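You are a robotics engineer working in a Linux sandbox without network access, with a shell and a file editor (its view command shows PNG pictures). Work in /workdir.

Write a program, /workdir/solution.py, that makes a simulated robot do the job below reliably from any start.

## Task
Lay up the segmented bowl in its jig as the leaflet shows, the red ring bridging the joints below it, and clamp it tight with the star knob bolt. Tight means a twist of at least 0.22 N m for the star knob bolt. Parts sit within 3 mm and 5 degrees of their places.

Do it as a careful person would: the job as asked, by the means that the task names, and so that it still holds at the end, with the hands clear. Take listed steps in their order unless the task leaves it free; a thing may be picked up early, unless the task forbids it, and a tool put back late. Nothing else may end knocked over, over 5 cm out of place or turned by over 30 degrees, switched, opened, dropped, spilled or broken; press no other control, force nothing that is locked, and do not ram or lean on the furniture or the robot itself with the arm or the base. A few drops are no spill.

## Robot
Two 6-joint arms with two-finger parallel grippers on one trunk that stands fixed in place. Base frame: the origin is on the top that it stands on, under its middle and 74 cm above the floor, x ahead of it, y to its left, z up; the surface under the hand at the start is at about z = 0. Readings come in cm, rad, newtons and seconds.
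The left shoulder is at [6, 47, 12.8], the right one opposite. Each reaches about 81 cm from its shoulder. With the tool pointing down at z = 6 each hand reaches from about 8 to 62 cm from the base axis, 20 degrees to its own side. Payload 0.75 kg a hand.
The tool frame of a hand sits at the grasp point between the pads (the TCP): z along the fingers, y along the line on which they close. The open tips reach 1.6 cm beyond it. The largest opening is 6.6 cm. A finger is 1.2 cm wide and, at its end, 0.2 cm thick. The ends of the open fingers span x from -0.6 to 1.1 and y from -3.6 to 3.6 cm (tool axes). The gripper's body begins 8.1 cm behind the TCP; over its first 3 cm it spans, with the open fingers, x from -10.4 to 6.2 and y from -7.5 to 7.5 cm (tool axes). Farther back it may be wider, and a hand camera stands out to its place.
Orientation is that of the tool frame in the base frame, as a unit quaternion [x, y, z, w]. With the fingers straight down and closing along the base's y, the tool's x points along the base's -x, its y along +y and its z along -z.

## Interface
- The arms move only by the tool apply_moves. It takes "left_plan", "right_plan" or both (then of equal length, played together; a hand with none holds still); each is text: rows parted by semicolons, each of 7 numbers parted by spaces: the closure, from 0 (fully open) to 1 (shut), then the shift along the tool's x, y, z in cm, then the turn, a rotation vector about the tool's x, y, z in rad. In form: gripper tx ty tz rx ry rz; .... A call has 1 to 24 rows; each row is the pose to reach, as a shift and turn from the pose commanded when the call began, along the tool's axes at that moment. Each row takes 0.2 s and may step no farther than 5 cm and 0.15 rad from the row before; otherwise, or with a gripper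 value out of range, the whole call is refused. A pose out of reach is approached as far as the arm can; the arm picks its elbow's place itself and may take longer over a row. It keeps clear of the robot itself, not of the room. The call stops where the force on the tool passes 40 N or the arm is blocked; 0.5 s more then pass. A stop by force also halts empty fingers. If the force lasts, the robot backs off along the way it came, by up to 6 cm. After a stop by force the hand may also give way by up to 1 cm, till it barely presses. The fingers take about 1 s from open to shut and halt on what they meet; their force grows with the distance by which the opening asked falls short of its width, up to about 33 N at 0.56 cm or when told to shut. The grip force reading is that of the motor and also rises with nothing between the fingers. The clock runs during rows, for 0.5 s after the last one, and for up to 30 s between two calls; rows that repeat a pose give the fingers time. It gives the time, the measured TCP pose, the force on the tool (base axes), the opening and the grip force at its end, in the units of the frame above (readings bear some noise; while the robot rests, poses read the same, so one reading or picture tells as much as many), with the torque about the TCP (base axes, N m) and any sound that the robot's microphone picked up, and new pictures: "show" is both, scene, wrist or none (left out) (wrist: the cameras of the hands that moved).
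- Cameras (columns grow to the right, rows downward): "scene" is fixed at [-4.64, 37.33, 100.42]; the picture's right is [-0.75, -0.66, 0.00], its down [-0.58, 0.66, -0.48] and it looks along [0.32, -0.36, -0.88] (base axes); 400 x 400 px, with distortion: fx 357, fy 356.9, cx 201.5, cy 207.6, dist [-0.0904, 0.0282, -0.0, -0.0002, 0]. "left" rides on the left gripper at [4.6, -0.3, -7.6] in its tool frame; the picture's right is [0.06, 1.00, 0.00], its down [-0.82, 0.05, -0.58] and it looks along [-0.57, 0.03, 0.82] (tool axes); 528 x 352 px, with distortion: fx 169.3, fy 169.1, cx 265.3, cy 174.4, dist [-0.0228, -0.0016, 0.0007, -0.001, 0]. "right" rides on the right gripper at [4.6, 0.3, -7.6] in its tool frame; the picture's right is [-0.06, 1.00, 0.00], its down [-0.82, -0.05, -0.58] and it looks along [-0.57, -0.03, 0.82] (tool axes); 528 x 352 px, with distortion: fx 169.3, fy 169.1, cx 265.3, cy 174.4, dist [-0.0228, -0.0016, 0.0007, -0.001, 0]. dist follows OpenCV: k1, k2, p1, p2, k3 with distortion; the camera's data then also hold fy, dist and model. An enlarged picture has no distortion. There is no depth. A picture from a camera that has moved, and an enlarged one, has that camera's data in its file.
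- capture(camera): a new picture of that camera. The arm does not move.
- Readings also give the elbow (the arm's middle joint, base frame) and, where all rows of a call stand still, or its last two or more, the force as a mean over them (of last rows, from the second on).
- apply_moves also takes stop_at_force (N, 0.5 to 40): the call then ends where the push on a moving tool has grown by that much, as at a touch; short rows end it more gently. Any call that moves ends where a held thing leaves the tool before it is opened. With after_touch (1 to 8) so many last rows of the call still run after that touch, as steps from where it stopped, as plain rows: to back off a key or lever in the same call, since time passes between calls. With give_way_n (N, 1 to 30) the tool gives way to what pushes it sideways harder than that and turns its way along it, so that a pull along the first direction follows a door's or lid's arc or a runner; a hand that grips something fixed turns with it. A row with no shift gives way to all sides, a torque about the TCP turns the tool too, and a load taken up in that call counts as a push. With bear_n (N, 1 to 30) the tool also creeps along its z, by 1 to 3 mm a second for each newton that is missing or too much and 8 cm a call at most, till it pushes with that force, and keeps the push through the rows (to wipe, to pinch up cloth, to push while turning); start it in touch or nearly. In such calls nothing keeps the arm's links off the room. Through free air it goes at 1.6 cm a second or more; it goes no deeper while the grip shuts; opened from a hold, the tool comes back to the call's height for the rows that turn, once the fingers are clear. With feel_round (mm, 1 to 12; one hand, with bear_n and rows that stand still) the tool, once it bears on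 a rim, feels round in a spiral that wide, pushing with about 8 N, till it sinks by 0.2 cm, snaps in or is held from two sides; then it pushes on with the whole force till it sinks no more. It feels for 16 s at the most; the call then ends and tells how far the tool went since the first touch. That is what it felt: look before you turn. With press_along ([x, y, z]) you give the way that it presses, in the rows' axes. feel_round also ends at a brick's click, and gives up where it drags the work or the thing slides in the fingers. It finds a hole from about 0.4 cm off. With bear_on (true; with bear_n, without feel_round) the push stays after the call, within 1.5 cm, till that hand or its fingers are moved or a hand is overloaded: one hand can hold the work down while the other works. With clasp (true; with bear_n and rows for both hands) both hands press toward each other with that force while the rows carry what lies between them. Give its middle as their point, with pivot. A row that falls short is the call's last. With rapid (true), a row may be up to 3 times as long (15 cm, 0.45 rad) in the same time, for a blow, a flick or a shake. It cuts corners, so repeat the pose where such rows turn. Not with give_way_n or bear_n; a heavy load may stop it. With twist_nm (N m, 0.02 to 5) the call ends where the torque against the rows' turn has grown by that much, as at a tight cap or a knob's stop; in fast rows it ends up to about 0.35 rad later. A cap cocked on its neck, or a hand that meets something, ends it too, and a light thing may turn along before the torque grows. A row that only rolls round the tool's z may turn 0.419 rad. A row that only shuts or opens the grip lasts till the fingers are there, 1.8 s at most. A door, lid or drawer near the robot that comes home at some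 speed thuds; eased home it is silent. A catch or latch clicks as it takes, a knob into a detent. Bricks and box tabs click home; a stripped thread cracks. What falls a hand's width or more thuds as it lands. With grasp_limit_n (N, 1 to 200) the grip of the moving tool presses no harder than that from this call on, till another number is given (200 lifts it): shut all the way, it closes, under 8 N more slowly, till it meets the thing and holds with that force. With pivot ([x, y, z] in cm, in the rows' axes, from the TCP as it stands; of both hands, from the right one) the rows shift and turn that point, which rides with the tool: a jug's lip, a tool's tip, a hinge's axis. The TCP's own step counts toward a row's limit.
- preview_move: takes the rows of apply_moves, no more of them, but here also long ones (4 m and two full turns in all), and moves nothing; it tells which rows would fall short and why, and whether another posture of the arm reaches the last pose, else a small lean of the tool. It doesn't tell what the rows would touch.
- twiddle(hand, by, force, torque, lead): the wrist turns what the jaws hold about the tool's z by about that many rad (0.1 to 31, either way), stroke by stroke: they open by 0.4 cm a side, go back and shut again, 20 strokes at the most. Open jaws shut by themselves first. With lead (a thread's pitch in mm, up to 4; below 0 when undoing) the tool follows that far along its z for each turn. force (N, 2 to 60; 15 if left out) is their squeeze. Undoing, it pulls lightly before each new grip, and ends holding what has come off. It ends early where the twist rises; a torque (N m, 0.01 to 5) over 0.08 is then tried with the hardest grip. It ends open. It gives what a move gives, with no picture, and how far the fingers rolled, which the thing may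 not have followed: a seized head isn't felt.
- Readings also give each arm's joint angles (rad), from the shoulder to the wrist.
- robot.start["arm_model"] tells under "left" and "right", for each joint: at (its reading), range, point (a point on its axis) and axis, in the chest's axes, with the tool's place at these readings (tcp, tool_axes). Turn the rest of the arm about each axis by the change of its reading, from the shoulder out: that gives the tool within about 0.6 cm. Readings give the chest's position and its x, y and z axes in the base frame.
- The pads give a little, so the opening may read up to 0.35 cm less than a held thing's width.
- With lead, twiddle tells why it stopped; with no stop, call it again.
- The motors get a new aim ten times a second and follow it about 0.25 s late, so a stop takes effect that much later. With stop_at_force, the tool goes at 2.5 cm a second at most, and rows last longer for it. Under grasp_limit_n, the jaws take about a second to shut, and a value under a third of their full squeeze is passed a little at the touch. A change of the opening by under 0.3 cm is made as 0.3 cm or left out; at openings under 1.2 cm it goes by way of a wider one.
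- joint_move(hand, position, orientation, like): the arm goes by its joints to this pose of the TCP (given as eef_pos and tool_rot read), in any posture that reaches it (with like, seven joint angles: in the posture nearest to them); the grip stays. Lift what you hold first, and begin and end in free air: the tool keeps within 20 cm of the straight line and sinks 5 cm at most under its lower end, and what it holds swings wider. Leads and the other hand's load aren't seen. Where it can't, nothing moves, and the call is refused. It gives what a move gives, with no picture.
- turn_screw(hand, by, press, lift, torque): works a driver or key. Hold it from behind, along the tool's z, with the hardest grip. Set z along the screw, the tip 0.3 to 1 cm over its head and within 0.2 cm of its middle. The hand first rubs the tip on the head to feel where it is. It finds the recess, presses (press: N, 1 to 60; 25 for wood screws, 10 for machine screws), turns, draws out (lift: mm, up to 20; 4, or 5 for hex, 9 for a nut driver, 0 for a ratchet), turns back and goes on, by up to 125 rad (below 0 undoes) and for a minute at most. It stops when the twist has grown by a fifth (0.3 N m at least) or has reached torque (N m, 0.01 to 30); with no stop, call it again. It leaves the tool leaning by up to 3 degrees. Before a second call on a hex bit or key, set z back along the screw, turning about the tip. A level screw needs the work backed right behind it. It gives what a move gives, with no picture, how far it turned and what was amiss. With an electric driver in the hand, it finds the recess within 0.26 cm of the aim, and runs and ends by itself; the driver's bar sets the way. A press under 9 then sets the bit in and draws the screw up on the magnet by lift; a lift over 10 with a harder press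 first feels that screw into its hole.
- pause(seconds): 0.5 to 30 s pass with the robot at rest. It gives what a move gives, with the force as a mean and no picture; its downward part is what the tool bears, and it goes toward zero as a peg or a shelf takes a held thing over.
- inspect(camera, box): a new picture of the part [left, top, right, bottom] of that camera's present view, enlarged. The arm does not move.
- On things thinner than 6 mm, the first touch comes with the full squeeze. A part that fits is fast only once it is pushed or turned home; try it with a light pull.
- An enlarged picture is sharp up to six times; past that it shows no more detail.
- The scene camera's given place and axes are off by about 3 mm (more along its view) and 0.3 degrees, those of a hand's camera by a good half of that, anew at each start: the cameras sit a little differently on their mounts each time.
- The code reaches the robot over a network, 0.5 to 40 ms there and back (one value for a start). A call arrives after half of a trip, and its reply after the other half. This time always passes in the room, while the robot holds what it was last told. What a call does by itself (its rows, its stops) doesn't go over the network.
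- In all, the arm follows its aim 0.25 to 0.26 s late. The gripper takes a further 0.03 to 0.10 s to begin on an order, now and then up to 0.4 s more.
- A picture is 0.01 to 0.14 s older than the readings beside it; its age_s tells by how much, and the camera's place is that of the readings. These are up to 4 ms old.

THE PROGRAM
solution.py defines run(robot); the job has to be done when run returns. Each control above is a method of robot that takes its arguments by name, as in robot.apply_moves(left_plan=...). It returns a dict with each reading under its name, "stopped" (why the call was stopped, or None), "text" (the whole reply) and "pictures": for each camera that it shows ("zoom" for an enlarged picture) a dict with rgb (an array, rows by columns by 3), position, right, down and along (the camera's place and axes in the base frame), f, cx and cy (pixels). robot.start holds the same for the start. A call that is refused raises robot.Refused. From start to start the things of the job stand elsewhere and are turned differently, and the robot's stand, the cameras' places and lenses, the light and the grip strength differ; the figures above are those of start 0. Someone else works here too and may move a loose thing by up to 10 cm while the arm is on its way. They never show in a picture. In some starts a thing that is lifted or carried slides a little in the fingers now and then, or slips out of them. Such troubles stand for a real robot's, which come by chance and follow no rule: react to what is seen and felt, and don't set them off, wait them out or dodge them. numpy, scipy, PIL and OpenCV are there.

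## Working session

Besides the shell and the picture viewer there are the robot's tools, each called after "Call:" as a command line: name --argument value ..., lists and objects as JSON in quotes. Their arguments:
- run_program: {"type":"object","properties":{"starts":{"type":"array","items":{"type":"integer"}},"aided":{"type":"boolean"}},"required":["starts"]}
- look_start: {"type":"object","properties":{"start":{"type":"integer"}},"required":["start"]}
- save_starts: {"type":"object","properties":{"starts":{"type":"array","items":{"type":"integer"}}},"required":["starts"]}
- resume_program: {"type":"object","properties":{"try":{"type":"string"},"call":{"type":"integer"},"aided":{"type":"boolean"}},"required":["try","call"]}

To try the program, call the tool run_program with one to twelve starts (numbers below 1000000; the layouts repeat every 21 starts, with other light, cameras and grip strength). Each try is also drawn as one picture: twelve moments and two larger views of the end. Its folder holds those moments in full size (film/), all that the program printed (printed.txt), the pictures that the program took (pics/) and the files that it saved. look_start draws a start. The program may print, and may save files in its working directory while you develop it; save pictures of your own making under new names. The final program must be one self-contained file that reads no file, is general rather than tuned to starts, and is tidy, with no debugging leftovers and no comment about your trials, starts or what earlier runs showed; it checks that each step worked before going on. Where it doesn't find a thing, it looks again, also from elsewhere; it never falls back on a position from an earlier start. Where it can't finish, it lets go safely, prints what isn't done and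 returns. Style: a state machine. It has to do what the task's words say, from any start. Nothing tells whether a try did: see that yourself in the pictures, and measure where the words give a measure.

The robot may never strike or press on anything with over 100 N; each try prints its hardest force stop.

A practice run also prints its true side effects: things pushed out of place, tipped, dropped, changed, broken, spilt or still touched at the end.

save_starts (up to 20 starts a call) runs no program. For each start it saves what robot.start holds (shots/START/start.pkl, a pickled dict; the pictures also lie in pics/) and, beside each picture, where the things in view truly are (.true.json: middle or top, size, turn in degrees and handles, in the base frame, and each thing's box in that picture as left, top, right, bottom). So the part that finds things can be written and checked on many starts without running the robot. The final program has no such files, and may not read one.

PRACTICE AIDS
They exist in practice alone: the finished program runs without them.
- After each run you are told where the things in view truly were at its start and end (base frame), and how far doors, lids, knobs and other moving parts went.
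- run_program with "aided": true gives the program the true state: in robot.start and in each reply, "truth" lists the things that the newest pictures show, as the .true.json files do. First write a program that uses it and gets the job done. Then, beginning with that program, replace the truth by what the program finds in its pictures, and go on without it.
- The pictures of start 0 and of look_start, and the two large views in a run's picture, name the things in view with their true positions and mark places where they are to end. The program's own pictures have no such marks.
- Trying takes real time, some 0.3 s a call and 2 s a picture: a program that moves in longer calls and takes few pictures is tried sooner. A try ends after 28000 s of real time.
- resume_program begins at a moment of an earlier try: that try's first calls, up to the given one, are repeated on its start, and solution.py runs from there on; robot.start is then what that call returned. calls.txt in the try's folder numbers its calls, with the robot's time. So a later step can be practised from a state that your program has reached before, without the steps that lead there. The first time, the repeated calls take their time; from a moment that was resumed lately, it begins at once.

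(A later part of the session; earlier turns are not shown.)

```bash
cd /workdir; cat src/7_job.py
```

```text
# ---------------------------------------------------------------------------------------------- job

PITCH, STROKE, TORQUE = 0.125, 5.4, 0.36
PATIENCE, SEARCH_ROUNDS, TIME_LIMIT = 30, 3, 1600

# A part's way into its place, each step as (outward, up): where it is looked at, where it comes down
# to, where it is steadied, and where it is pressed.
WAYS_IN = {
    "dark": [(0.5, 3.4), (0.5, 0.85), (-0.1, 0.85), (-0.1, -0.03), (0.12, -0.05)],
    "red": [(0.55, 3.4), (0.55, 0.35), (0.06, 0.3), (0.06, -0.06)],
    "flat": [(0, 3.4), (0, 0.6), (0, 0.35), (0, -0.06)],
}
WAYS_IN["pale"] = WAYS_IN["dark"]


class Slot:
    """The place of one part in the jig."""

    def __init__(self, kind, frame):
        self.kind, self.pose, self.tries = kind, frame, 0
        self.layer = round(frame[2, 3])

    def takes(self, thing):
        """Whether the thing sits well here. After each try a little more is let pass."""
        return self.kind == "bolt" or self.miss(thing) < min(0.17 + 0.04 * self.tries, 0.27)

    def miss(self, thing):
        """How far the thing is off, where 5 degrees count like 3 mm."""
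        angle = norm(difference(thing.pose, self.pose)[3:]) if self.kind in SEGMENTS else norm(thing.pose[:2, 2])
        return max(norm(thing.place - self.pose[:3, 3]), angle * 0.3 / (5 * DEG))


def leaflet_steps(jig):
    """The slots of each step of the leaflet, in its order."""
    def ring(kind, radius, z, eighths):
        return [Slot(kind, jig.pose @ turn(Z * EIGHTH * i) @ shift(radius, 0, z + RING / 2)) for i in eighths]

    def centred(kind, z):
        return [Slot(kind, jig.pose @ shift(z=z))]

    top = FLOOR + 2 * RING
    return [ring("dark", 6.9, FLOOR, range(0, 8, 2)), ring("pale", 6.9, FLOOR, range(1, 8, 2)),
            ring("red", 5.9, FLOOR + RING, np.arange(8) + 0.5), centred("foot", top), centred("spacer", top + FOOT),
            centred("bolt", CLAMPED)]


def covers(thing, slot):
    """Whether a thing in the jig lies on top of this slot."""
    offset = thing.place - slot.pose[:3, 3]
    return thing.slot.layer > slot.layer and (thing.kind not in SEGMENTS or norm(offset[:2]) < 5)


class Job:
    """Each state is a method that does one step, checks it and returns the next state."""

    def __init__(self, robot):
        self.link = Link(robot)
        self.arms = [Arm(self.link, name) for name in ("left", "right")]
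        self.world = World(self.link)
        self.planner = Planner(self.world, self.arms)
        self.steps, self.move, self.held, self.busy = [], None, None, None
        self.troubles, self.rounds, self.knob_heights, self.tight = 0, 0, [], False

    def run(self):
        state = self.survey
        while state:
            try:
                state = state()
            except (Trouble, ArithmeticError, ValueError, cv2.error) as trouble:
                print(f"{state.__name__}: {trouble}")
                self.troubles += 1
                last_chances = {PATIENCE + 3: self.let_go, PATIENCE + 4: self.finish, PATIENCE + 5: None}
                state = last_chances.get(self.troubles, self.recover)
        self.report()

    def report(self):
        undone = Counter(slot.kind for slot in itertools.chain(*self.steps)
                         if not (thing := self.world.occupant(slot)) or slot.miss(thing) > 0.3)
        for kind, count in undone.items():
            print(f"Not done: {count} {kind} part(s) not in place.")
        print("The bolt is tight." if self.tight else "Not done: the bowl is not clamped.")

    # Helpers

    def go(self, arm, goal):
        """Brings an arm to a pose in free air, after the other one has made way."""
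        if self.busy not in (None, arm):
            self.park(self.busy)
        self.busy = arm
        arm.arrive(Room(self.world, self.held).route(arm, arm.inverse(goal), self.held))

    def park(self, arm):
        self.go(arm, rest_pose(arm))
        self.busy = None

    def look_at(self, arm, point, distance, **wishes):
        self.go(arm, Room(self.world).vantage(arm, point, distance, **wishes))
        return self.world.look(arm)

    def seek_jig(self, arm):
        """Looks for the jig with a hand's camera, from high over the table."""
        rest = arm.inverse(rest_pose(arm))
        arm.arrive([rest, arm.inverse(level(25, -10 * arm.side, 26, 0) @ DOWN @ turn(Y * 10 * DEG))])
        found = self.world.find_jig(arm)
        arm.arrive([rest])
        return found

    def nearer_arm(self, point):
        return min(self.arms, key=lambda arm: norm(point - arm.shoulder))

    def seated(self):
        return [thing for thing in self.world.things if thing.slot]

    def over_jig(self, thing):
        return thing.place[2] > 2 and norm((thing.place - self.world.jig.place)[:2]) < 15

    def is_filled(self, slot):
        thing = self.world.occupant(slot)
        return thing is not None and slot.takes(thing)

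    # States

    def survey(self):
        """Finds the jig and the parts, and lets each arm learn its errors over the jig."""
        for arm in self.arms:
            arm.fall_in_step()
            arm.arrive([arm.inverse(rest_pose(arm)), out_of_view(arm, self.link.robot.start["pictures"]["scene"])])
        if not self.world.find_jig() and not any(map(self.seek_jig, self.arms)):
            raise Trouble("the jig is not to be seen")
        self.world.scan()
        self.world.forget_views()
        for arm in self.arms:
            arm.arrive([arm.inverse(rest_pose(arm))])
        for arm in self.arms:
            arm.opening = 4.8
            for distance, heading in ((30, 0), (24, -90), (17, 60)):
                view = self.look_at(arm, self.world.jig.place + Z * FLOOR, distance, heading=heading * arm.side * DEG)
                self.world.discover(view)
            if not self.world.sight_fingers(arm):
                raise Trouble(f"the {arm.name} fingertips are not to be seen")
        self.steps = leaflet_steps(self.world.jig)
        return self.choose

    def choose(self):
        """Picks the next part of the first step that is not done, once nothing lies in its way."""
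        world, self.move = self.world, None
        if self.tight or self.troubles > PATIENCE or self.link.readings["time"] > TIME_LIMIT:
            return self.finish
        if self.is_filled(self.steps[-1][0]):
            return self.reach_knob
        world.lost = [thing for thing in world.lost if world.missing()[thing.kind] or self.over_jig(thing)]
        if world.lost:
            return self.examine
        slots = next(empty for step in self.steps if (empty := [s for s in step if not self.is_filled(s)]))
        in_the_way = [t for t in world.things if t.astray or t.slot and any(covers(t, slot) for slot in slots)]
        things = [thing for thing in world.of_kind(slots[0].kind) if thing.slot in (None, *slots)]
        if in_the_way:
            self.move = self.planner.clear_away(max(in_the_way, key=lambda thing: thing.place[2]))
        elif not things or world.unseen and world.missing() and self.rounds == 0:
            return self.search
        else:
            self.move = self.planner.choose(things, slots, self.busy)
        return self.approach

    def search(self):
        """Looks at a part of the table that has not been seen yet; when all has been, begins anew."""
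        world = self.world
        if not world.unseen:
            self.rounds += 1
            world.lost = [Thing(kind, world.jig.pose) for kind in world.missing() if kind in GRASPS]
            world.forget_views()
            return self.choose if self.rounds <= SEARCH_ROUNDS else self.finish
        near = (self.busy or self.arms[0]).tool()[:3, 3]
        world.unseen.sort(key=lambda spot: norm(spot - near))
        spot = world.unseen.pop(0)
        arm = self.nearer_arm(spot)
        arm.opening = 5.5
        world.discover(self.look_at(arm, spot, 30 - 3 * self.rounds, heading=[0, 1.2, -1.2][self.rounds % 3]))
        return self.choose

    def examine(self):
        """Looks from three sides where a part was lost. Near the jig, also sees what it has upset."""
        world, lost = self.world, self.world.lost.pop()
        top = max((thing.corners()[:, 2].max() for thing in self.seated()), default=0) * self.over_jig(lost)
        place, arm = np.r_[lost.place[:2], max(top, 1.5)], self.nearer_arm(lost.place)
        self.troubles, arm.opening = min(self.troubles + 1, PATIENCE + 2), FULL_OPENING
        views = [self.look_at(arm, place, 21, side=self.troubles + 2.1 * i) for i in range(3)]
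        if lost.kind == "bolt" and self.over_jig(lost) and world.sight_knob(arm, lost):
            lost.slot, lost.doubt = self.steps[-1][0], FIXED
            world.things.append(lost)
        stray = world.missing()[lost.kind] and find_stray(world, views, lost.kind, place)
        if stray:
            self.adopt(stray)
        if self.over_jig(lost):
            world.review(views, [t for t in self.seated() if not any(covers(o, t.slot) for o in self.seated())])
        for view in views:
            world.discover(view)
        if world.missing()[lost.kind] and not world.unseen:
            world.forget_views()
        return self.choose

    def adopt(self, stray):
        """Takes in a part that was found again: in or near its slot, flat on the table, or astray."""
        flat = laid_flat(stray.kind, stray.pose)
        slots = [slot for slot in itertools.chain(*self.steps[:-1])
                 if slot.kind == stray.kind and not self.world.occupant(slot) and slot.miss(stray) < 0.9]
        if slots:
            stray.slot, stray.doubt = slots[0], FIXED
        elif abs(apply(flat, stray.shape.corners) - stray.corners()).max() < 0.45:
            stray.pose, stray.doubt = flat, LOOSE
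        stray.merit = 1.0
        self.world.things.append(stray)

    def approach(self):
        """Hovers over the part, and makes sure that it lies there and needs moving."""
        thing, arm, grasp, source, _, slot = self.move
        expected, arm.opening = thing.pose, grasp.opening
        self.go(arm, source @ inv(grasp.in_hand) @ shift(z=-HOVER))
        view = self.world.look(arm, doubted=[thing] * bool(thing.slot))
        if slot and self.is_filled(slot) or not thing.slot and not self.world.confirm(view, thing):
            return self.choose
        moved = difference(thing.pose, expected)
        self.move = self.move._replace(source=nudge(source, moved))
        still_fits = self.planner.holds(Room(self.world, thing), [self.move.source], [(arm, grasp)], 0)
        return self.grip if still_fits and norm(moved[:3]) < 2 and norm(moved[3:]) < 0.2 else self.choose

    def grip(self):
        thing, arm, grasp, source, _, _ = self.move
        goal = source @ inv(grasp.in_hand)
        arm.settle(goal @ shift(z=-2.5), 0.15)
        arm.follow(arm.line(goal))
        if norm(difference(goal, arm.tool())[:3]) > 0.4:
            raise Trouble(f"the fingers do not get round the {thing.kind} part")
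        width = arm.set_opening(0, grasp_limit_n=8 if grasp.use == "slide" else 200)
        if abs(width - grasp.width) > 0.6:
            raise Trouble(f"the grip on the {thing.kind} part is {width:.1f} cm wide")
        if grasp.use == "slide":
            return self.slide
        self.held, thing.slot, thing.in_hand = thing, None, inv(arm.tool()) @ source
        thing.in_hand[1] = grasp.in_hand[1]
        thing.in_hand = pose(Rotation.from_matrix(thing.in_hand[:3, :3]).as_matrix(), thing.in_hand[:3, 3])
        arm.arrive(arm.line(shift(z=LIFT) @ goal))
        return self.carry

    def slide(self):
        """Slides an awkwardly lying part along, in a light grip or before the fingertips."""
        thing, arm, grasp, source, target, _ = self.move
        thing.in_hand = inv(arm.tool()) @ source
        arm.follow(arm.line(target @ inv(grasp.in_hand)), stop_at_force=20)
        return self.release

    def way_in(self):
        """The tool's poses that set the held part down."""
        thing, _, _, _, target, slot = self.move
        steps = WAYS_IN.get(slot and slot.kind, WAYS_IN["flat"])
        return [shift(z=up) @ target @ shift(outward) @ inv(thing.in_hand) for outward, up in steps]

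    def carry(self):
        """Brings the part over its place, and sees how it lies in the fingers."""
        thing, arm, _, _, _, slot = self.move
        if slot and slot.kind == "bolt":
            return self.aim_bolt
        self.go(arm, self.way_in()[0])
        if not self.world.weigh_up(self.world.look(arm, thing), thing) and slot:
            raise Trouble(f"the {thing.kind} part cannot be made out in the fingers")
        return self.seat

    def seat(self):
        """Sets the part down: with care in a slot, straight down on the table."""
        thing, arm, _, _, _, slot = self.move
        above, lowered, steadied, *pressed = self.way_in()
        if slot:
            arm.settle(shift(z=-0.8) @ above, 0.17, thing.in_hand[:3, 3])
            arm.follow(arm.line(lowered))
            arm.settle(steadied, 0.09, thing.in_hand[:3, 3])
        arm.follow(arm.line(*pressed))
        return self.release

    def release(self):
        thing, arm, grasp, _, _, slot = self.move
        thing.pose, thing.slot = arm.tool() @ thing.in_hand, slot
        thing.doubt = FIXED if slot else ASTRAY
        if not slot and (grasp.use != "slide" or not self.over_jig(thing)):
            thing.pose, thing.doubt = laid_flat(thing.kind, thing.pose), LOOSE
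        arm.set_opening(grasp.opening)
        self.held = None
        arm.arrive(arm.line(arm.tool() @ shift(z=-HOVER)))
        return self.check

    def check(self):
        """Sees where the part and its neighbours have come to lie."""
        thing, arm, grasp, _, _, slot = self.move
        if slot is None:
            self.planner.failures[arm, grasp] += 0.15
            self.world.confirm(self.world.look(arm), thing)
            return self.choose
        slot.tries += 1
        layer = [other for other in self.seated() if other.slot.layer == slot.layer]
        if slot.kind == "bolt":
            support = {thing: 1.0 if self.world.sight_knob(arm, thing) else 0.1}
        else:
            support = self.world.look(arm, doubted=layer).support
        for other in layer:
            if (support.get(other) or 0.5) < (0.6 if other is thing else 0.3):
                self.world.lose(other)
        return self.choose

    def tip_at(self, place, z):
        """The tool's pose that holds the bolt upright, with its tip at this place and height."""
        return pose(self.move.target[:3, :3], [*place[:2], z + TIP]) @ inv(self.held.in_hand)

    def aim_bolt(self):
        """Holds the bolt's tip over the spacer, and takes a close look at both."""
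        bolt, arm = self.move[:2]
        spacer = self.world.occupant(self.steps[4][0])
        self.go(arm, self.tip_at(spacer.place, STACK + 2))
        view = self.world.look(arm, bolt)
        self.world.weigh_up(view, bolt)
        arm.settle(self.tip_at(spacer.place, STACK + 1), 0.1, apply(bolt.in_hand, -Z * TIP))
        view = self.world.look(arm, bolt, view.box(np.vstack([bolt.corners(), spacer.corners()]), 15))
        if not self.world.sight_bolt(view, bolt, [view.tool @ bolt.in_hand @ shift(z=z) for z in (0, 0.3, -0.3)]):
            raise Trouble("the bolt cannot be made out in the fingers")
        bolt.in_hand = inv(view.tool) @ bolt.pose
        return self.insert_bolt

    def insert_bolt(self):
        """Feeds the bolt through spacer and foot. Where the tip lands beside a hole, it tries round it."""
        bolt, arm = self.move[:2]
        tip, bias = apply(bolt.in_hand, -Z * TIP), np.zeros(2)
        for step, top in ((4, STACK), (3, STACK - SPACER)):
            hole = self.world.occupant(self.steps[step][0]).place[:2]
            for aside in bias + np.vstack([np.zeros((2, 2)), polygon(0.09, 4), polygon(0.16, 8)]):
                arm.settle(self.tip_at(hole + aside, top + 0.3), 0.06, tip)
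                arm.follow(arm.line(self.tip_at(hole + aside, top - 0.7)))
                if apply(arm.tool(), tip)[2] < top - 0.4:
                    bias = aside
                    break
            else:
                raise Trouble("the bolt does not find its hole")
        for z in (5, 2.5, FLOOR - 0.4):
            arm.follow(arm.line(self.tip_at(self.world.jig.place[:2] + bias, z)))
        if apply(arm.tool(), tip)[2] > FLOOR + 1:
            raise Trouble("the bolt does not go down to its nut")
        return self.release

    def reach_knob(self):
        """Sees how high the knob stands, and brings the nearer hand round it, the wrist on its axis."""
        bolt, centre = self.world.occupant(self.steps[-1][0]), self.world.jig.place
        arm = self.nearer_arm(centre)
        arm.opening = 5.4
        grip = level(*centre[:2], CLAMPED + 0.8, np.arctan2(*(centre - arm.shoulder)[1::-1])) @ DOWN
        self.go(arm, shift(z=3.5) @ grip)
        if not self.world.sight_knob(arm, bolt):
            raise Trouble("the knob cannot be made out")
        self.knob_heights.append(bolt.place[2])
        if len(self.knob_heights) > 3 and np.ptp(self.knob_heights[-3:]) < 0.05:
            self.knob_heights.clear()
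            raise Trouble("the bolt does not go down")
        grip[:2, 3] = bolt.place[:2]
        arm.settle(grip @ shift(*-arm.roll_centre()), 0.1)
        return self.screw if bolt.place[2] > CLAMPED + 0.1 else self.tighten

    def screw(self):
        """Runs the bolt down in long strokes and a light grip, till it resists."""
        arm, bolt = self.busy, self.world.occupant(self.steps[-1][0])
        for _ in range(2 + int((bolt.place[2] - CLAMPED) / PITCH * 2 * np.pi / STROKE)):
            if not arm.roll(-STROKE / 2) or abs(arm.set_opening(0, grasp_limit_n=8) - 3.75) > 0.6:
                raise Trouble("the fingers do not get hold of the knob")
            runs = arm.roll(STROKE / 2, twist_nm=0.1)
            arm.set_opening(5.4)
            if not runs:
                break
        self.leave_knob()
        return self.reach_knob

    def tighten(self):
        arm = self.busy
        reply = self.link.call("twiddle", hand=arm.name, by=6, force=15, torque=TORQUE, lead=10 * PITCH)
        arm.lose_step()
        self.tight = "torque asked" in (reply["stopped"] or "")
        self.leave_knob()
        if not self.tight:
            raise Trouble(f"the bolt is not tight yet ({reply['stopped']})")
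        return self.inspect

    def inspect(self):
        """Sees from two sides that the parts under the clamp have stayed in their places."""
        arm, place = self.busy, self.world.jig.place + Z * (STACK - 3)
        views = [self.look_at(arm, place, 21, side=side) for side in (np.pi / 2, -np.pi / 2)]
        self.world.review(views, self.world.of_kind("red") + self.world.of_kind("foot"))
        return self.finish

    def leave_knob(self):
        self.busy.arrive(self.busy.line(shift(z=3.5) @ self.busy.tool()))
        self.busy.fall_in_step()

    def recover(self):
        """Gets the hand free after a step that failed. What it still holds is set aside."""
        arm, move = self.busy, self.move
        if arm:
            if self.held:
                self.held.pose = arm.tool() @ self.held.in_hand
                if arm.width() < move.grasp.width - 1:
                    self.held = None
            if not self.held and arm.opening == 0:
                arm.set_opening(min(arm.width() + 1.4, FULL_OPENING))
            self.back_out(arm)
        if move:
            self.planner.failures[move.arm, move.grasp] += 0.3
            if self.held:
                self.move = self.planner.set_aside(move)
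                return self.carry
            self.world.lose(move.thing)
        return self.choose if self.steps else self.survey

    def back_out(self, arm):
        """Raises the hand, and what it holds, clear of the things round it."""
        tool = arm.tool()
        lowest = self.held.corners()[:, 2].min() if self.held else tool[2, 3] - 1.6
        tops = [thing.corners()[:, 2].max() for thing in (self.world.jig, *self.world.things)
                if thing is not self.held and norm((thing.place - tool[:3, 3])[:2]) < 11]
        rise = max(tops + [2]) + 1.5 - lowest
        if rise > 0:
            arm.follow(arm.line(shift(z=rise) @ tool if self.held else tool @ shift(z=-rise / max(-tool[2, 2], 0.6))))
        if not arm.in_step:
            arm.fall_in_step()

    def let_go(self):
        """Lowers what is still held till it touches, and lets it go."""
        if self.held:
            arm, tool, self.held = self.busy, self.busy.tool(), None
            with contextlib.suppress(Trouble):
                arm.follow(arm.line(shift(z=2 - tool[2, 3]) @ tool), stop_at_force=12)
            arm.set_opening(min(arm.width() + 1.4, FULL_OPENING))
            arm.follow(arm.line(tool))
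        return self.finish

    def finish(self):
        """Takes the hands clear."""
        if self.busy:
            self.park(self.busy)


def rest_pose(arm):
    return level(26, -46 * arm.side, 24, 0) @ DOWN


def out_of_view(arm, camera):
    """The joint angles, folded or stretched out, in which an arm hides least of the table's middle."""
    def gap(q):
        tool, _, joints = arm.chain(q)
        links = np.linspace(joints[1:4], [*joints[2:4], tool[:3, 3]], 12).reshape(-1, 3)
        return min(cdist(links, np.linspace([30, 0, RIM], camera["position"], 100)).min(), 15)

    return max(map(arm.inverse, (rest_pose(arm), level(54, -47 * arm.side, 13, -90 * arm.side * DEG) @ DOWN)), key=gap)


def run(robot):
    Job(robot).run()
```

```bash
cd /workdir; cat src/4_vision.py
```

```text
# ------------------------------------------------------------------------------------------- vision

Edges = namedtuple("Edges", "points pixels normals offsets contrast weights")


def sample(image, pixels):
    """The image's values at these pixels, which may come in any arrangement."""
    flat = np.float32(pixels).reshape(-1, 2)
    grid = np.resize(flat, (len(flat) // 1024 + 1, 1024, 2))
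    values = cv2.remap(image, grid, None, cv2.INTER_LINEAR, borderMode=cv2.BORDER_REPLICATE)
    return values.reshape(-1, *image.shape[2:])[:len(flat)].reshape(*pixels.shape[:-1], *image.shape[2:])


class View:
    """A picture and the pose of its camera. A hand's view also knows where the fingers are in it."""

    def __init__(self, picture, arm=None):
        self.rgb = np.float32(picture["rgb"])
        self.size = np.array(self.rgb.shape[1::-1])
        self.focal = np.array([picture["f"], picture.get("fy", picture["f"])])
        self.centre = np.array([picture["cx"], picture["cy"]])
        self.lens = np.array(picture.get("dist", np.zeros(5)), float)
        self.arm, self.blind = arm, np.zeros(self.rgb.shape[:2], np.uint8)
        self.pose, self.doubt = arm.camera() if arm else (camera_pose(picture), None)
        smooth = np.log(cv2.GaussianBlur(self.rgb, (0, 0), 0.8) + 8)
        self.colour, self.warmth, self.light = smooth, smooth[..., 0] - smooth[..., 2], smooth.mean(axis=2)
        self.tone = np.dstack([self.warmth, self.light])
        if arm:
            self.opening = arm.width()
            for side in (-1, 1):
                self.blind_out(finger(self.opening, side), side)

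    def blind_out(self, corners, side):
        """Marks what a finger and its carriage hide."""
        tip, knee = self.project(apply(self.tool, corners[:2])), self.project(apply(self.tool, corners[[6, 9]]))
        aside, below = self.focal * [2 * side, 0], self.focal * [0, 2]
        outline = [*tip, knee[0], knee[0] + aside, knee[0] + aside + below, knee[1] + below, knee[1]]
        area = cv2.fillPoly(np.zeros_like(self.blind), [np.int32(outline)], 1)
        margin = int(self.focal[0] / 30) * 2 + 1
        self.blind |= cv2.dilate(area, np.ones((margin, margin), np.uint8))

    @property
    def eye(self):
        return self.pose[:3, 3]

    @property
    def tool(self):
        return self.pose @ inv(self.arm.mount)

    def project(self, points):
        local = (points - self.eye) @ self.pose[:3, :3]
        x, y = (np.clip(local[..., i] / np.maximum(local[..., 2], 1e-3), -2.3, 2.3) for i in (0, 1))
        k1, k2, p1, p2, _ = self.lens
        square = np.minimum(x * x + y * y, 5)
        radial = 1 + k1 * square + k2 * square ** 2
        bent = [x * radial + 2 * p1 * x * y + p2 * (square + 2 * x * x),
                y * radial + 2 * p2 * x * y + p1 * (square + 2 * y * y)]
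        return np.stack(bent, axis=-1) * self.focal + self.centre

    def ground(self, pixels, z):
        """Where the rays through these pixels meet the level z."""
        matrix = np.c_[np.r_[np.diag(self.focal), [[0, 0]]], np.r_[self.centre, 1]]
        plain = cv2.undistortPoints(np.float64(pixels).reshape(-1, 1, 2), matrix, self.lens)[:, 0]
        rays = np.c_[plain, np.ones(len(plain))] @ self.pose[:3, :3].T
        points = self.eye + rays * (z - self.eye[2]) / np.minimum(rays[:, 2:], -1e-3)
        return points.reshape(*np.shape(pixels)[:-1], 3)

    def plan(self, z):
        """The point at this level that each pixel shows."""
        return self.ground(np.dstack(np.meshgrid(*map(np.arange, self.size))), z)

    def scale(self, point):
        """Pixels to the centimetre at this point."""
        return self.focal[0] / np.maximum((point - self.eye) @ self.pose[:3, 2], 1.0)

    def box(self, points, margin=0):
        """The part of the picture that these points lie in."""
        pixels = self.project(points)
        return np.clip([pixels.min(axis=0) - margin, pixels.max(axis=0) + margin], 0, self.size).ravel()

    def shows(self, points, solids=()):
        """Which of these points are in the picture, with neither a finger nor a solid before them."""
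        pixels = self.project(points)
        shown = ((pixels > 3) & (pixels < self.size - 4)).all(axis=1)
        if self.arm and shown.any():
            column, row = np.int32(pixels[shown]).T
            between = np.abs(apply(inv(self.tool), points[shown])[:, 1]) < self.opening / 2 + 0.25
            shown[shown] = (between & (row < self.centre[1] + 0.92 * self.focal[1])) | (self.blind[row, column] == 0)
        for planes in solids:
            if not shown.any():
                break
            here, there = points[shown] @ planes[:, :3].T + planes[:, 3] + 0.02, planes @ np.r_[self.eye, 1] + 0.02
            with np.errstate(divide="ignore", invalid="ignore"):
                crossing = here / (here - there)
            enters = np.where(here > there, crossing, 0.004).max(axis=1)
            leaves = np.where(here < there, crossing, 1.0).min(axis=1)
            shown[shown] = np.maximum(enters, 0.004) > leaves
        return shown

    def edge_points(self, thing):
        """The thing's edge points that face the camera, with their directions and line marks."""
        samples, axes = thing.shape.samples, thing.pose[:3, :3]
        points, along, radius = apply(thing.pose, samples[:, :3]), samples[:, 3:6] @ axes.T, samples[:, 12:13]
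        sight = unit(self.eye - points)
        facing = np.maximum(*((samples[:, i:i + 3] @ axes.T * sight).sum(axis=1) for i in (6, 9))) > 0.1
        keep = facing | (radius[:, 0] != 0)
        points = points + radius * unit(np.cross(along, sight))
        return points[keep], along[keep], samples[keep, 13] > 0

    def edges(self, points, along, is_line, reach):
        """Seeks across each edge point, this many pixels either way, for the edge in the picture."""
        pixels = self.project(points)
        runs = (self.project(points + 0.01 * along) - pixels) * 40
        normals = unit(runs) @ [[0, 1], [-1, 0]]
        steps = np.arange(-reach - 2, reach + 2.01, 0.5)
        across = pixels[:, None] + steps[:, None] * normals[:, None]
        profile = np.mean([sample(self.rgb, across + s * unit(runs)[:, None]) for s in (-1.2, 0, 1.2)], axis=0)
        step = norm(profile[:, 5:-1] + profile[:, 4:-2] - profile[:, 2:-4] - profile[:, 1:-5], axis=2) / 2
        grey = profile.sum(axis=2) / np.sqrt(3)
        valley = (grey[:, 6:] + grey[:, :-6]) / 2 - grey[:, 3:-3]
        strength = np.where(is_line[:, None], valley * (np.minimum(grey[:, 6:], grey[:, :-6]) > grey[:, 3:-3]), step)
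        steps, middle = steps[4:-4], strength[:, 1:-1]
        peaks = (middle >= strength[:, :-2]) & (middle > strength[:, 2:]) & (middle > 4)
        merit = peaks * np.clip(middle, 0, 40) ** 0.7 * np.exp(-0.5 * (steps / (0.6 * reach)) ** 2)
        best = merit.argmax(axis=1)
        before, peak, after = (strength[np.arange(len(best)), best + i] for i in range(3))
        offsets = steps[best] + 0.25 * (before - after) / np.minimum(before - 2 * peak + after, -1e-6)
        contrast = np.where(merit.max(axis=1) > 0, peak, 0)
        return Edges(points, pixels, normals, offsets, contrast, np.minimum(norm(runs, axis=1) / 3, 1))

    def slopes(self, edges, origin):
        """How far each edge moves in the picture for a small motion of its thing about the origin."""
        by_shift = np.stack([((self.project(edges.points + 1e-3 * axis) - edges.pixels) * edges.normals).sum(axis=1)
                             for axis in np.eye(3)], axis=1) * 1e3
        return np.c_[by_shift, np.cross(edges.points - origin, by_shift)]

    def visible_edges(self, things, others=()):
        """The edge points in plain view of each of these things."""
        found = []
        for thing in things:
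            points, along, is_line = self.edge_points(thing)
            shown = self.shows(points, [s for o in (*things, *others) if self.may_hide(o, thing) for s in o.solids()])
            found.append((points[shown], along[shown], is_line[shown]))
        return found

    def may_hide(self, other, thing):
        if not other.shape.solids or not thing.shape.solids:
            return False
        a, b = self.project(other.corners()), self.project(thing.corners())
        return (a.min(axis=0) < b.max(axis=0)).all() and (b.min(axis=0) < a.max(axis=0)).all()

    def fit(self, things, others=(), reaches=(6, 4, 3, 2, 2), camera=False):
        """Moves the things, within their doubt, and if asked the camera, till their edges meet the
        picture's. Returns the share of each thing's edges that was found, None for one out of view."""
        starts = [self.pose] + [thing.pose for thing in things]
        prior = inv(block_diag(self.doubt if camera else FIXED, *(thing.doubt for thing in things)))
        moved, support = np.zeros(len(prior)), [None] * len(things)
        if camera:
            moved[:6] = self.aim(things)
            self.pose = nudge(self.pose, moved[:6])
        for reach in reaches:
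            seen = {i: self.edges(*found, reach) for i, found in enumerate(self.visible_edges(things, others))
                    if len(found[0]) >= 8}
            if not seen:
                break
            slopes = []
            for i, edges in seen.items():
                slopes.append(np.zeros((len(edges.points), len(prior))))
                slopes[-1][:, :6] = -self.slopes(edges, self.eye)
                slopes[-1][:, 6 * i + 6:6 * i + 12] = self.slopes(edges, things[i].place)
            slopes, edges = np.vstack(slopes), Edges(*map(np.concatenate, zip(*seen.values())))
            step = np.zeros(len(prior))
            for tolerance in np.maximum(0.45, 0.5 * reach * 0.75 ** np.arange(5)):
                misfit = (edges.offsets - slopes @ step) / tolerance
                weights = edges.weights * np.minimum(edges.contrast / 20, 1) / (1 + misfit ** 2) ** 2 / (2 * tolerance) ** 2
                information = slopes.T @ (slopes * weights[:, None]) + prior
                step = np.linalg.solve(information, slopes.T @ (weights * edges.offsets) - prior @ moved)
            moved = moved + step
            self.pose = nudge(starts[0], moved[:6])
            for i, thing in enumerate(things):
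                thing.pose = nudge(starts[i + 1], moved[6 * i + 6:6 * i + 12])
            met = (np.abs(edges.offsets - slopes @ step) < 1) * np.minimum(edges.contrast / 8, 1)
            shares = np.split(met, np.cumsum([len(e.points) for e in seen.values()])[:-1])
            support = [None] * len(things)
            for i, share in zip(seen, shares):
                support[i] = np.average(share, weights=seen[i].weights + 1e-6)
        if camera and any(support):
            self.doubt = inv(information)[:6, :6]
        return support

    def best_fit(self, thing, starts, others=(), reaches=(6, 4, 3, 2, 2)):
        """Fits the thing from one start after another, till one fits well. Returns its share of edges."""
        best = (0, thing.pose)
        for thing.pose in starts:
            best = max(best, (self.fit([thing], others, reaches)[0] or 0, thing.pose), key=lambda found: found[0])
            if best[0] > 0.85:
                break
        support, thing.pose = best
        return support

    def aim(self, things):
        """The motion of the camera, among all that its doubt allows, that best lays edges on edges."""
        points, along, is_line = map(np.concatenate, zip(*self.visible_edges(things)))
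        if np.sum(~is_line) < 20:
            return np.zeros(6)
        edges = self.edges(points[~is_line], along[~is_line], is_line[~is_line], 1)
        slopes, root = -self.slopes(edges, self.eye), np.linalg.cholesky(self.doubt)
        _, spreads, ways = np.linalg.svd(slopes @ root / np.sqrt(len(slopes)), full_matrices=False)
        grids = [np.linspace(-3, 3, 1 + 2 * min(int(1.8 * s), 12)) if s > 0.56 else [0] for s in spreads[:4]]
        trials = np.array(list(itertools.product(*grids)))
        trials = trials[norm(trials, axis=1) < 3.6] @ ways[:4] @ root.T
        across = edges.pixels[:, None] + np.arange(-90, 91)[:, None] * edges.normals[:, None]
        profile = sample(cv2.GaussianBlur(self.rgb, (0, 0), 2), across)
        strength = np.minimum(norm(np.gradient(profile, axis=1), axis=2), 12) * edges.weights[:, None]
        merit = sum(row[np.clip(np.int32(trials @ slope + 90.5), 0, 180)] for row, slope in zip(strength, slopes))
        return trials[merit.argmax()]

    def outline(self, corners):
        """Pixels a little inside and a little outside the silhouette of a convex piece."""
        ring = cv2.convexHull(np.float32(self.project(corners)))[:, 0]
        sides = np.roll(ring, -1, axis=0) - ring
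        ends = np.cumsum(norm(sides, axis=1))
        stations = (np.arange(40) + 0.5) / 40 * ends[-1]
        side = np.searchsorted(ends, stations)
        pixels = ring[side] + sides[side] - unit(sides[side]) * (ends[side] - stations)[:, None]
        outward = unit(sides[side]) @ [[0, -1], [1, 0]] * max(2.2, 0.2 * self.scale(corners.mean(axis=0)))
        return np.array([pixels - outward, pixels + outward])

    def tint(self, thing):
        """How much redder, yellower and lighter the thing's top is than the table round it."""
        inner, outer = self.outline(thing.corners())
        top, around = (np.log(np.median(sample(self.rgb, pixels), axis=0) + 8)
                       for pixels in (self.project(apply(thing.pose, thing.shape.skin)), 2 * outer - inner))
        red, green, blue = top - around
        return red - green, green - blue, green

    def open_to(self, pixels):
        return ((pixels > 0) & (pixels < self.size - 1)).all(axis=-1) & (sample(self.blind, pixels) == 0)

    def standout(self, thing, offsets=np.zeros((1, 3))):
        """How much of the thing's silhouette shows (up to 1), when shifted by each of these offsets."""
        moves = (self.project(thing.place + offsets) - self.project(thing.place))[:, None]
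        if thing.kind == "bolt":
            return np.minimum(self.rod(thing, moves), self.contrast(thing.corners()[:32], moves, "bolt") + 0.15)
        return self.contrast(thing.corners(), moves, thing.kind)

    def contrast(self, corners, moves, kind):
        """How far the inside of a silhouette differs from the outside in the way that this kind does."""
        pixels = self.outline(corners)[:, None] + moves
        warmer, lighter = np.moveaxis(np.subtract(*sample(self.tone, pixels)), -1, 0)
        if kind == "bolt":
            merit = -lighter / 0.15
        elif kind in ("jig", "spacer", "pale"):
            merit = lighter / 0.3 + warmer.clip(0) / 0.2 * (kind == "pale")
        else:
            merit = warmer / 0.15 + lighter.clip(0, 0.3) / 0.35
        return (np.tanh(merit) * self.open_to(pixels[1])).mean(axis=1)

    def rod(self, bolt, moves):
        """How well a thin rod shows along the bolt's shank, and ends at its tip."""
        axis = apply(bolt.pose, np.outer(np.r_[np.linspace(0.4, SHANK - 1.5, 12), -1, -1.6, -2.2] - TIP, Z))
        sideways = unit(np.cross(bolt.pose[:3, 2], self.eye - axis))
        pixels = self.project(axis + np.multiply.outer([-0.85, 0.85, -0.2, 0, 0.2], sideways))[:, None] + moves
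        left, right, *middle = sample(self.light, pixels)
        ridge = np.abs(middle - (left + right) / 2).max(axis=0) - 0.7 * np.abs(left - right)
        merit = np.tanh(ridge.clip(0) / 0.12) * self.open_to(pixels[3])
        return merit[:, :12].mean(axis=1) - 0.3 * merit[:, 12:].mean(axis=1)

    def match(self, kind, seed, span, rest=None):
        """The best place and turn for a thing of this kind that lies on the table near the seed."""
        rest = RESTS[kind] if rest is None else rest
        grid = np.linspace(-span, span, min(1 + 2 * int(span / 0.25), 21))
        offsets = np.array([(x, y, 0) for x in grid for y in grid])
        best = (-1, None)
        for yaw in np.arange(0, max(PERIODS[kind], 0.01), (3 if kind == "bolt" else 9) * DEG):
            thing = Thing(kind, level(*seed[:2], 0, yaw) @ rest)
            merits = self.standout(thing, offsets)
            if merits.max() > best[0]:
                thing.pose = shift(*offsets[merits.argmax()]) @ thing.pose
                best = (merits.max(), thing)
        return best

    def paint(self, mask, thing, margin=0.3):
        """Clears the thing's silhouette from a mask."""
        if ((thing.corners() - self.eye) @ self.pose[:3, 2]).max() > 1:
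            ring = np.int32(cv2.convexHull(np.float32(self.project(thing.corners()))))
            cv2.fillPoly(mask, [ring], 0)
            cv2.polylines(mask, [ring], True, 0, min(int(2 * margin * self.scale(thing.place)) + 3, 25))

    def seeds(self, mask, z, least):
        """The middles of a mask's patches that are at least so many cm across, the thickest first.
        What the caller clears from the mask meanwhile is left out."""
        for _ in range(40):
            depth = cv2.distanceTransform(np.pad(mask, 1), cv2.DIST_L2, 3)[1:-1, 1:-1]
            _, thickest, _, pixel = cv2.minMaxLoc(depth)
            if thickest < 2:
                return
            point = self.ground(np.array(pixel), z)
            cv2.circle(mask, pixel, int(thickest * 1.3) + 1, 0, -1)
            if 2 * thickest > least * self.scale(point):
                yield point
```

```bash
cd /workdir; cat src/5_world.py
```

```text
# -------------------------------------------------------------------------------------------- world

TABLE_AHEAD, TABLE_BEHIND, TABLE_ASIDE, LEAFLET_AHEAD = 39.5, 38.0, 61.0, 20.5
ROBOT_FEET = [((0, 0), 5.0), ((6, 47), 10.5), ((6, -47), 10.5)]
FINGER_BOX, PLAIN_VIEW = (180, 95, 350, 235), 28
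PROBE = Shape().cylinder(5, 0, 1.5).coloured_at(polygon(0.5, 8), 1.5)


def kinds_of(tint):
    """The kinds of thing that can have this tint."""
    redder, yellower, lighter = tint
    if redder > 0.4:
        return ["red"]
    kinds = ["dark", "foot"] if lighter < 0.58 and redder > 0.05 else []
    if lighter > 0.25 and redder + yellower > 0.2:
        kinds.append("block")
    if lighter > 0.58:
        kinds += ["pale", "spacer"] if redder + yellower < 0.25 else ["pale"]
    return kinds


class World:
    """What is known of the bench. The jig's place, as it is first seen, is the datum."""

    def __init__(self, link):
        self.link, self.jig, self.leaflet = link, None, None
        self.things, self.lost, self.unseen = [], [], []

    def all(self):
        return [self.jig, self.leaflet, *self.things]

    def of_kind(self, kind):
        return [thing for thing in self.things if thing.kind == kind]

    def occupant(self, slot):
        return next((thing for thing in self.things if thing.slot is slot), None)

    def missing(self):
        return WANTED - Counter(thing.kind for thing in self.things)

    def on_table(self, points, margin=0.0):
        """Which points lie over the open part of the table."""
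        x, y, _ = np.moveaxis(points - self.jig.place, -1, 0)
        free = (x < TABLE_AHEAD - 1 - margin) & (x > margin - TABLE_BEHIND) & (abs(y) < TABLE_ASIDE - 1 - margin)
        x, y, _ = np.moveaxis(points - self.leaflet.place, -1, 0)
        free &= (x < -margin) | (abs(y) > 21 + margin)
        for centre, radius in ROBOT_FEET:
            free &= norm(points[..., :2] - centre, axis=-1) > radius + margin
        return free

    def forget_views(self):
        """Counts the whole table as not yet seen from a hand."""
        spots = self.jig.place + list(itertools.product((-24, -9, 6, 21), range(-49, 50, 14), [0]))
        self.unseen = list(spots[self.on_table(spots)])

    def picture(self, arm=None, box=None):
        """A new view from a hand's camera, or else the scene camera, enlarged if a box is given."""
        camera = arm.name if arm else "scene"
        if box is None:
            return View(self.link.call("capture", camera=camera)["pictures"][camera], arm)
        return View(self.link.call("inspect", camera=camera, box=[int(v) for v in box])["pictures"]["zoom"], arm)

    def enlarge(self, view, centre, half):
        """A new, enlarged view of the square of table round this point, or None if it is out of view."""
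        box = view.box(extrude(polygon(half * np.sqrt(2), 4, EIGHTH) + centre[:2], 0, 3))
        return self.picture(view.arm, box) if min(box[2:] - box[:2]) > 15 else None

    def find_jig(self, arm=None):
        """Looks for the jig, and the leaflet behind it. Tells whether they were found."""
        view = self.picture(arm)
        ground = view.plan(RIM)
        near = (abs(ground[..., 0] - 30) < 22) & (abs(ground[..., 1]) < 35) & (view.blind == 0)
        bright = np.uint8(near & (view.light > np.median(view.light[near]) + 0.6))
        merit, jig = max((view.match("jig", seed, 7) for seed in view.seeds(bright, RIM, 4)),
                         key=lambda found: found[0], default=(0, None))
        close = merit > 0.5 and self.enlarge(view, jig.place, 14)
        if not close:
            return False
        _, jig = close.match("jig", jig.place, 1.5)
        if (close.fit([jig], reaches=(10, 6, 4, 3, 2), camera=bool(arm))[0] or 0) < 0.4:
            return False
        self.jig = Thing("jig", level(*jig.place, wrap(yaw_of(jig.pose), EIGHTH)), FIXED)
        self.leaflet = Thing("leaflet", self.jig.pose @ shift(LEAFLET_AHEAD), spread(1.5, 1.5, 0, 0, 0, 0.02))
        return True

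    def scan(self):
        """Goes over the whole table in enlarged pieces of the scene camera's view."""
        view = self.picture()
        view.fit([self.leaflet], reaches=(8, 6, 4, 3))
        for x, y in itertools.product((-17, 13), (-45, -15, 15, 45)):
            piece = self.enlarge(view, self.jig.place + [x, y, 0], 18)
            if piece:
                self.discover(piece)

    def look(self, arm, held=None, box=None, doubted=()):
        """Takes a hand's picture, and corrects both the arm and the places of the things by it. Parts in
        the jig count as fixed, unless they are doubted."""
        view = self.picture(arm, box)
        things = [t for t in (self.jig, *self.things) if t is not held and view.scale(t.place) > 3.5]
        before = [thing.pose for thing in things]
        if held:
            held.pose = view.tool @ held.in_hand
        others = [self.leaflet, *[held] * bool(held)]
        with doubting(doubted):
            view.support = dict(zip(things, view.fit(things, others, camera=True)))
        for thing, old, (points, _, _) in zip(things, before, view.visible_edges(things, others)):
            if (view.support[thing] or 0) < 0.45 or len(points) < PLAIN_VIEW:
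                thing.pose = old
        if max(filter(None, view.support.values()), default=0) > 0.55:
            arm.learn(view.pose, view.doubt)
        else:
            view.pose, view.doubt = arm.camera()
        return view

    def confirm(self, view, thing):
        """Tells whether a close view shows the thing where it should lie, or else well enough nearby."""
        def is_there(support):
            return support > 0.6 and (thing.astray or support + view.standout(thing)[0] / 2 > 1)

        there = is_there(view.support.get(thing) or 0)
        if not there and not thing.astray:
            start = view.match(thing.kind, thing.place, 2.5)[1].pose
            there = is_there(view.best_fit(thing, [start], reaches=(4, 3, 2)) - 0.2)
        thing.merit = 1.0
        self.discover(view)
        if not there:
            self.lose(thing)
        return there

    def lose(self, thing):
        if thing in self.things:
            self.things.remove(thing)
            self.lost.append(thing)

    def review(self, views, things):
        """Sees anew how these parts sit in the jig. One that does not show there counts as lost."""
        for thing in things:
            others, before = [t for t in self.all() if t is not thing], thing.pose
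            clear = [view for view in views if len(view.visible_edges([thing], others)[0][0]) >= PLAIN_VIEW]
            with doubting([thing]):
                if clear and max(view.best_fit(thing, [thing.pose, before], others) for view in clear) < 0.55:
                    thing.pose = before
                    self.lose(thing)

    def weigh_up(self, view, held):
        """Finds how the held thing lies between the fingers. Tells whether it could."""
        axes = np.kron(np.eye(2), view.tool[:3, :3])
        held.doubt = axes @ GRIPPED @ axes.T
        slides = itertools.product((0, 0.25, -0.25), (0, 0.6), (0, 0.6, -0.6))
        starts = [view.tool @ shift(x, 0, z) @ turn(Y * angle) @ held.in_hand for angle, z, x in slides]
        found = view.best_fit(held, starts) > 0.5
        if found:
            held.in_hand = inv(view.tool) @ held.pose
        return found

    def sight_bolt(self, view, bolt, starts):
        """Fits the upright bolt closely, with the lobes of its knob. Tells whether it was found."""
        star = Thing("bolt", bolt.pose, spread(0.2, 0.2, 0.3, 0.02, 0.02, 0.15), STAR_BOLT)
        starts = [start @ turn(Z * phase * DEG) for start in starts for phase in range(0, 60, 10)]
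        found = view.best_fit(star, starts, self.of_kind("foot") + self.of_kind("spacer"), (12, 9, 6, 4, 3, 2)) > 0.68
        if found:
            bolt.pose = star.pose @ turn(-Z * yaw_of(inv(bolt.pose) @ star.pose))
        return found

    def sight_knob(self, arm, bolt):
        """Finds how high the bolt stands in the stack. Tells whether it stands there at all."""
        view = self.look(arm)
        view = self.look(arm, box=view.box(apply(self.jig.pose, extrude(polygon(3.5, 8), STACK - 1, STACK + 4)), 15))
        return self.sight_bolt(view, bolt, [self.jig.pose @ shift(z=CLAMPED + z) for z in np.arange(-0.1, 1.3, 0.22)])

    def sight_fingers(self, arm):
        """Corrects the camera's seat on the hand by where it sees the fingertips. Tells if it did."""
        view = self.picture(arm, FINGER_BOX)
        view.blind[:] = 0
        tips = Thing("fingertips", view.tool, spread(0.3, 0.3, 0.3, 0.002, 0.002, 0.002), fingertip_shape(view.opening))
        starts = [view.tool @ shift(*offset) for offset in itertools.product((0, -0.25, 0.25), repeat=3)]
        found = view.best_fit(tips, starts, reaches=(16, 12, 8, 5, 3, 2)) > 0.75
        if found:
            arm.remount(inv(tips.pose) @ view.pose)
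        return found

    def discover(self, view):
        """Adds the things that the view shows on the table, and that are not known or not as well."""
        ground = view.plan(1.5)
        table = np.uint8(self.on_table(ground) & (view.blind == 0))
        if view.arm:
            table &= norm(ground - view.eye, axis=-1) < 50
            self.unseen = [spot for spot in self.unseen if norm(spot - view.eye) > 42
                           or not view.shows(spot + extrude(polygon(9, 8), 0, 2), self.leaflet.solids()).all()]
        for thing in self.all():
            if thing.merit > 0.85:
                view.paint(table, thing)
        if table.sum() < 2000:
            return
        warmer, lighter = relief(view.warmth, table, 0.2), relief(view.light, table, 0.45)
        patches = table & np.uint8(warmer + 0.4 * lighter.clip(0) > 0.2)
        for seed in view.seeds(patches, 1.5, 1.5):
            kinds = kinds_of(view.tint(Thing("foot", level(*seed[:2], 0, 0), shape=PROBE)))
            self.admit(view, patches, [view.match(kind, seed, 5 if kind == "foot" else 2.5) for kind in kinds])
        if not any(bolt.merit > 0.75 for bolt in self.of_kind("bolt")):
            patches = table & np.uint8(lighter < -0.2)
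            for seed in itertools.islice(view.seeds(patches, 2, 1.0), 12):
                self.admit(view, patches, [view.match("bolt", seed, 1.25)])

    def admit(self, view, patches, matches):
        """Takes the best of these matches as a thing, if it is good and no better one lies there."""
        things = [thing for merit, thing in matches if merit > 0.5 and self.appraise(view, thing)]
        best = max(things, key=lambda thing: thing.merit, default=None)
        if best:
            view.paint(patches, best)
            rivals = [t for t in self.things if overlap(t, best) or t.kind == best.kind and WANTED[t.kind] == 1]
            if all(rival.merit < best.merit for rival in rivals):
                self.things = [thing for thing in self.things if thing not in rivals] + [best]

    def appraise(self, view, thing):
        """Fits a thing on the table to the view, and tells whether it is really there."""
        view.fit([thing], reaches=(4, 3, 2))
        thing.merit = view.standout(thing)[0] * self.on_table(thing.place, 2.5)
        if thing.kind == "bolt":
            return thing.merit > 0.65
        return thing.merit > 0.72 and thing.kind in kinds_of(view.tint(thing))


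@contextlib.contextmanager
def doubting(things):
    """Lets these parts in the jig be fitted anew for a while."""
    for thing in things:
        thing.doubt = SET_DOWN
    try:
        yield
    finally:
        for thing in things:
            thing.doubt = FIXED


def relief(channel, table, mottle):
    """How far each pixel's value lies above that of the table round it."""
    channel = channel - np.median(channel[table > 0])
    weight = np.float32(table * (np.abs(channel) < mottle))
    total, count = (cv2.blur(cv2.blur(image, (61, 61)), (61, 61)) for image in (channel * weight, weight))
    return channel - total / (count + 1e-3)


def overlap(thing, other, margin=1.0):
    """Whether two things would take up the same room."""
    return any(outside(planes, a.corners().mean(axis=0)) < margin for a, b in ((thing, other), (other, thing))
               for planes in b.solids())



# Parts that have fallen or were knocked can lie anyhow. Several views vote on which bits of the room
# hold the part's colour, and the poses that gather the most votes are fitted to the edges.

VOXEL = 0.4
UPS = unit(np.array([(np.sin(tilt) * x, np.sin(tilt) * y, np.cos(tilt)) for tilt in np.arange(0, 121, 15) * DEG
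                     for x, y in polygon(1, max(1, 4 * round(6 * np.sin(tilt))))]))
TILTS = [rot(unit(np.cross(up, Z)) * np.arccos(up[2])) for up in UPS]
ATTITUDES = np.array([rot(Z * yaw) @ tilt for yaw in np.arange(0, 360, 15) * DEG for tilt in TILTS])
SAME_COLOUR = [{"red"}, {"dark", "foot"}, {"pale", "block"}, {"spacer", "jig", "bolt"}]


def may_be(kind, red, green, blue):
    """Which colours, given as logarithms against the table's, a face of this kind can have."""
    redder, yellower = red - green, green - blue
    if kind == "red":
        return redder > 0.43
    if kind in ("dark", "foot"):
        return (redder > np.maximum(0.13, 0.8 * yellower)) & (redder < 0.45) & (green < 0.58)
    if kind == "pale":
        return (redder < 0.25) & (red - blue > 0.12) & ((green > 0.55) | (yellower > np.maximum(0.16, 1.2 * redder)))
    return (red - blue < 0.15) & (green > 0.4 if kind == "spacer" else abs(green) > 0.2)


def votes_of(world, view, kind, points):
    """For each point: 1 where the view shows this kind's colour and nothing known explains it, 0 where
    something does or the point is not in view, and -1 where it shows another colour."""
    ground = view.plan(0)
    table = np.uint8(world.on_table(ground) & (view.blind == 0))
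    unexplained = np.ones_like(table)
    for thing in world.all():
        view.paint(table, thing)
        if any({kind, thing.kind} <= group for group in SAME_COLOUR) or thing is world.leaflet:
            view.paint(unexplained, thing, 0)
    colour = view.colour - np.median(view.colour[table > 0], axis=0)
    votes = np.where(may_be(kind, *np.moveaxis(colour, -1, 0)), unexplained, -1.0)
    pixels = view.project(points)
    return sample(np.float32(votes), pixels) * view.open_to(pixels)


def likely_poses(world, views, kind, near):
    """The poses near this place in which a thing of this kind gathers the most votes."""
    corner, counts = np.r_[near[:2] - 18, -6], np.int32(np.array([36, 36, 21]) / VOXEL)
    points = corner + VOXEL * np.moveaxis(np.indices(counts), 0, -1)
    room = (points[..., 2] > 0) & world.on_table(points) & (abs(points - corner - [18, 18, 8]) < [15, 15, 9]).all(axis=-1)
    for thing in (world.jig, *world.things):
        for planes in thing.solids():
            box = room & ((points > thing.corners().min(axis=0)) & (points < thing.corners().max(axis=0))).all(axis=-1)
            room[box] = outside(planes, points[box]) > -0.1
    votes = np.full(counts, -1.5, np.float32)
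    votes[room] = np.mean([votes_of(world, view, kind, points[room]) for view in views], axis=0)
    bulk = SHAPES[kind].filling()
    middle = bulk.mean(axis=0)
    centres = np.argsort(gaussian_filter(votes.clip(0), 0.3 * bulk.std(axis=0).max() / VOXEL + 1), axis=None)[-500:]
    found = []
    for axes in ATTITUDES:
        offsets = np.int32(np.round((bulk - middle) @ axes.T / VOXEL)) @ [counts[1] * counts[2], counts[2], 1]
        merits = votes.take(centres[:, None] + offsets, mode="clip").mean(axis=1)
        found.append((merits.max(), pose(axes, points.reshape(-1, 3)[centres[merits.argmax()]] - axes @ middle)))
    return [frame for merit, frame in sorted(found, key=lambda item: -item[0])[:120] if merit > 0]


def find_stray(world, views, kind, near):
    """A thing of this kind that lies anyhow near this place and is not yet known, or None."""
    others = [thing for thing in (world.jig, *world.things) if norm((thing.place - near)[:2]) < 25]
    strays = [Thing(kind, frame, ASTRAY) for frame in likely_poses(world, views, kind, near)]
    for reaches, kept in (((5, 3, 2), 15), ((4, 3, 2), 15), ((2,), 15)):
        for stray in strays:
            stray.merit = np.mean([view.fit([stray], others, reaches)[0] or 0.4 for view in views])
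        strays = sorted(strays, key=lambda stray: -stray.merit)[:kept]
    return next((stray for stray in strays if stray.merit > 0.72 and not any(overlap(stray, t, -0.3) for t in others)), None)
```

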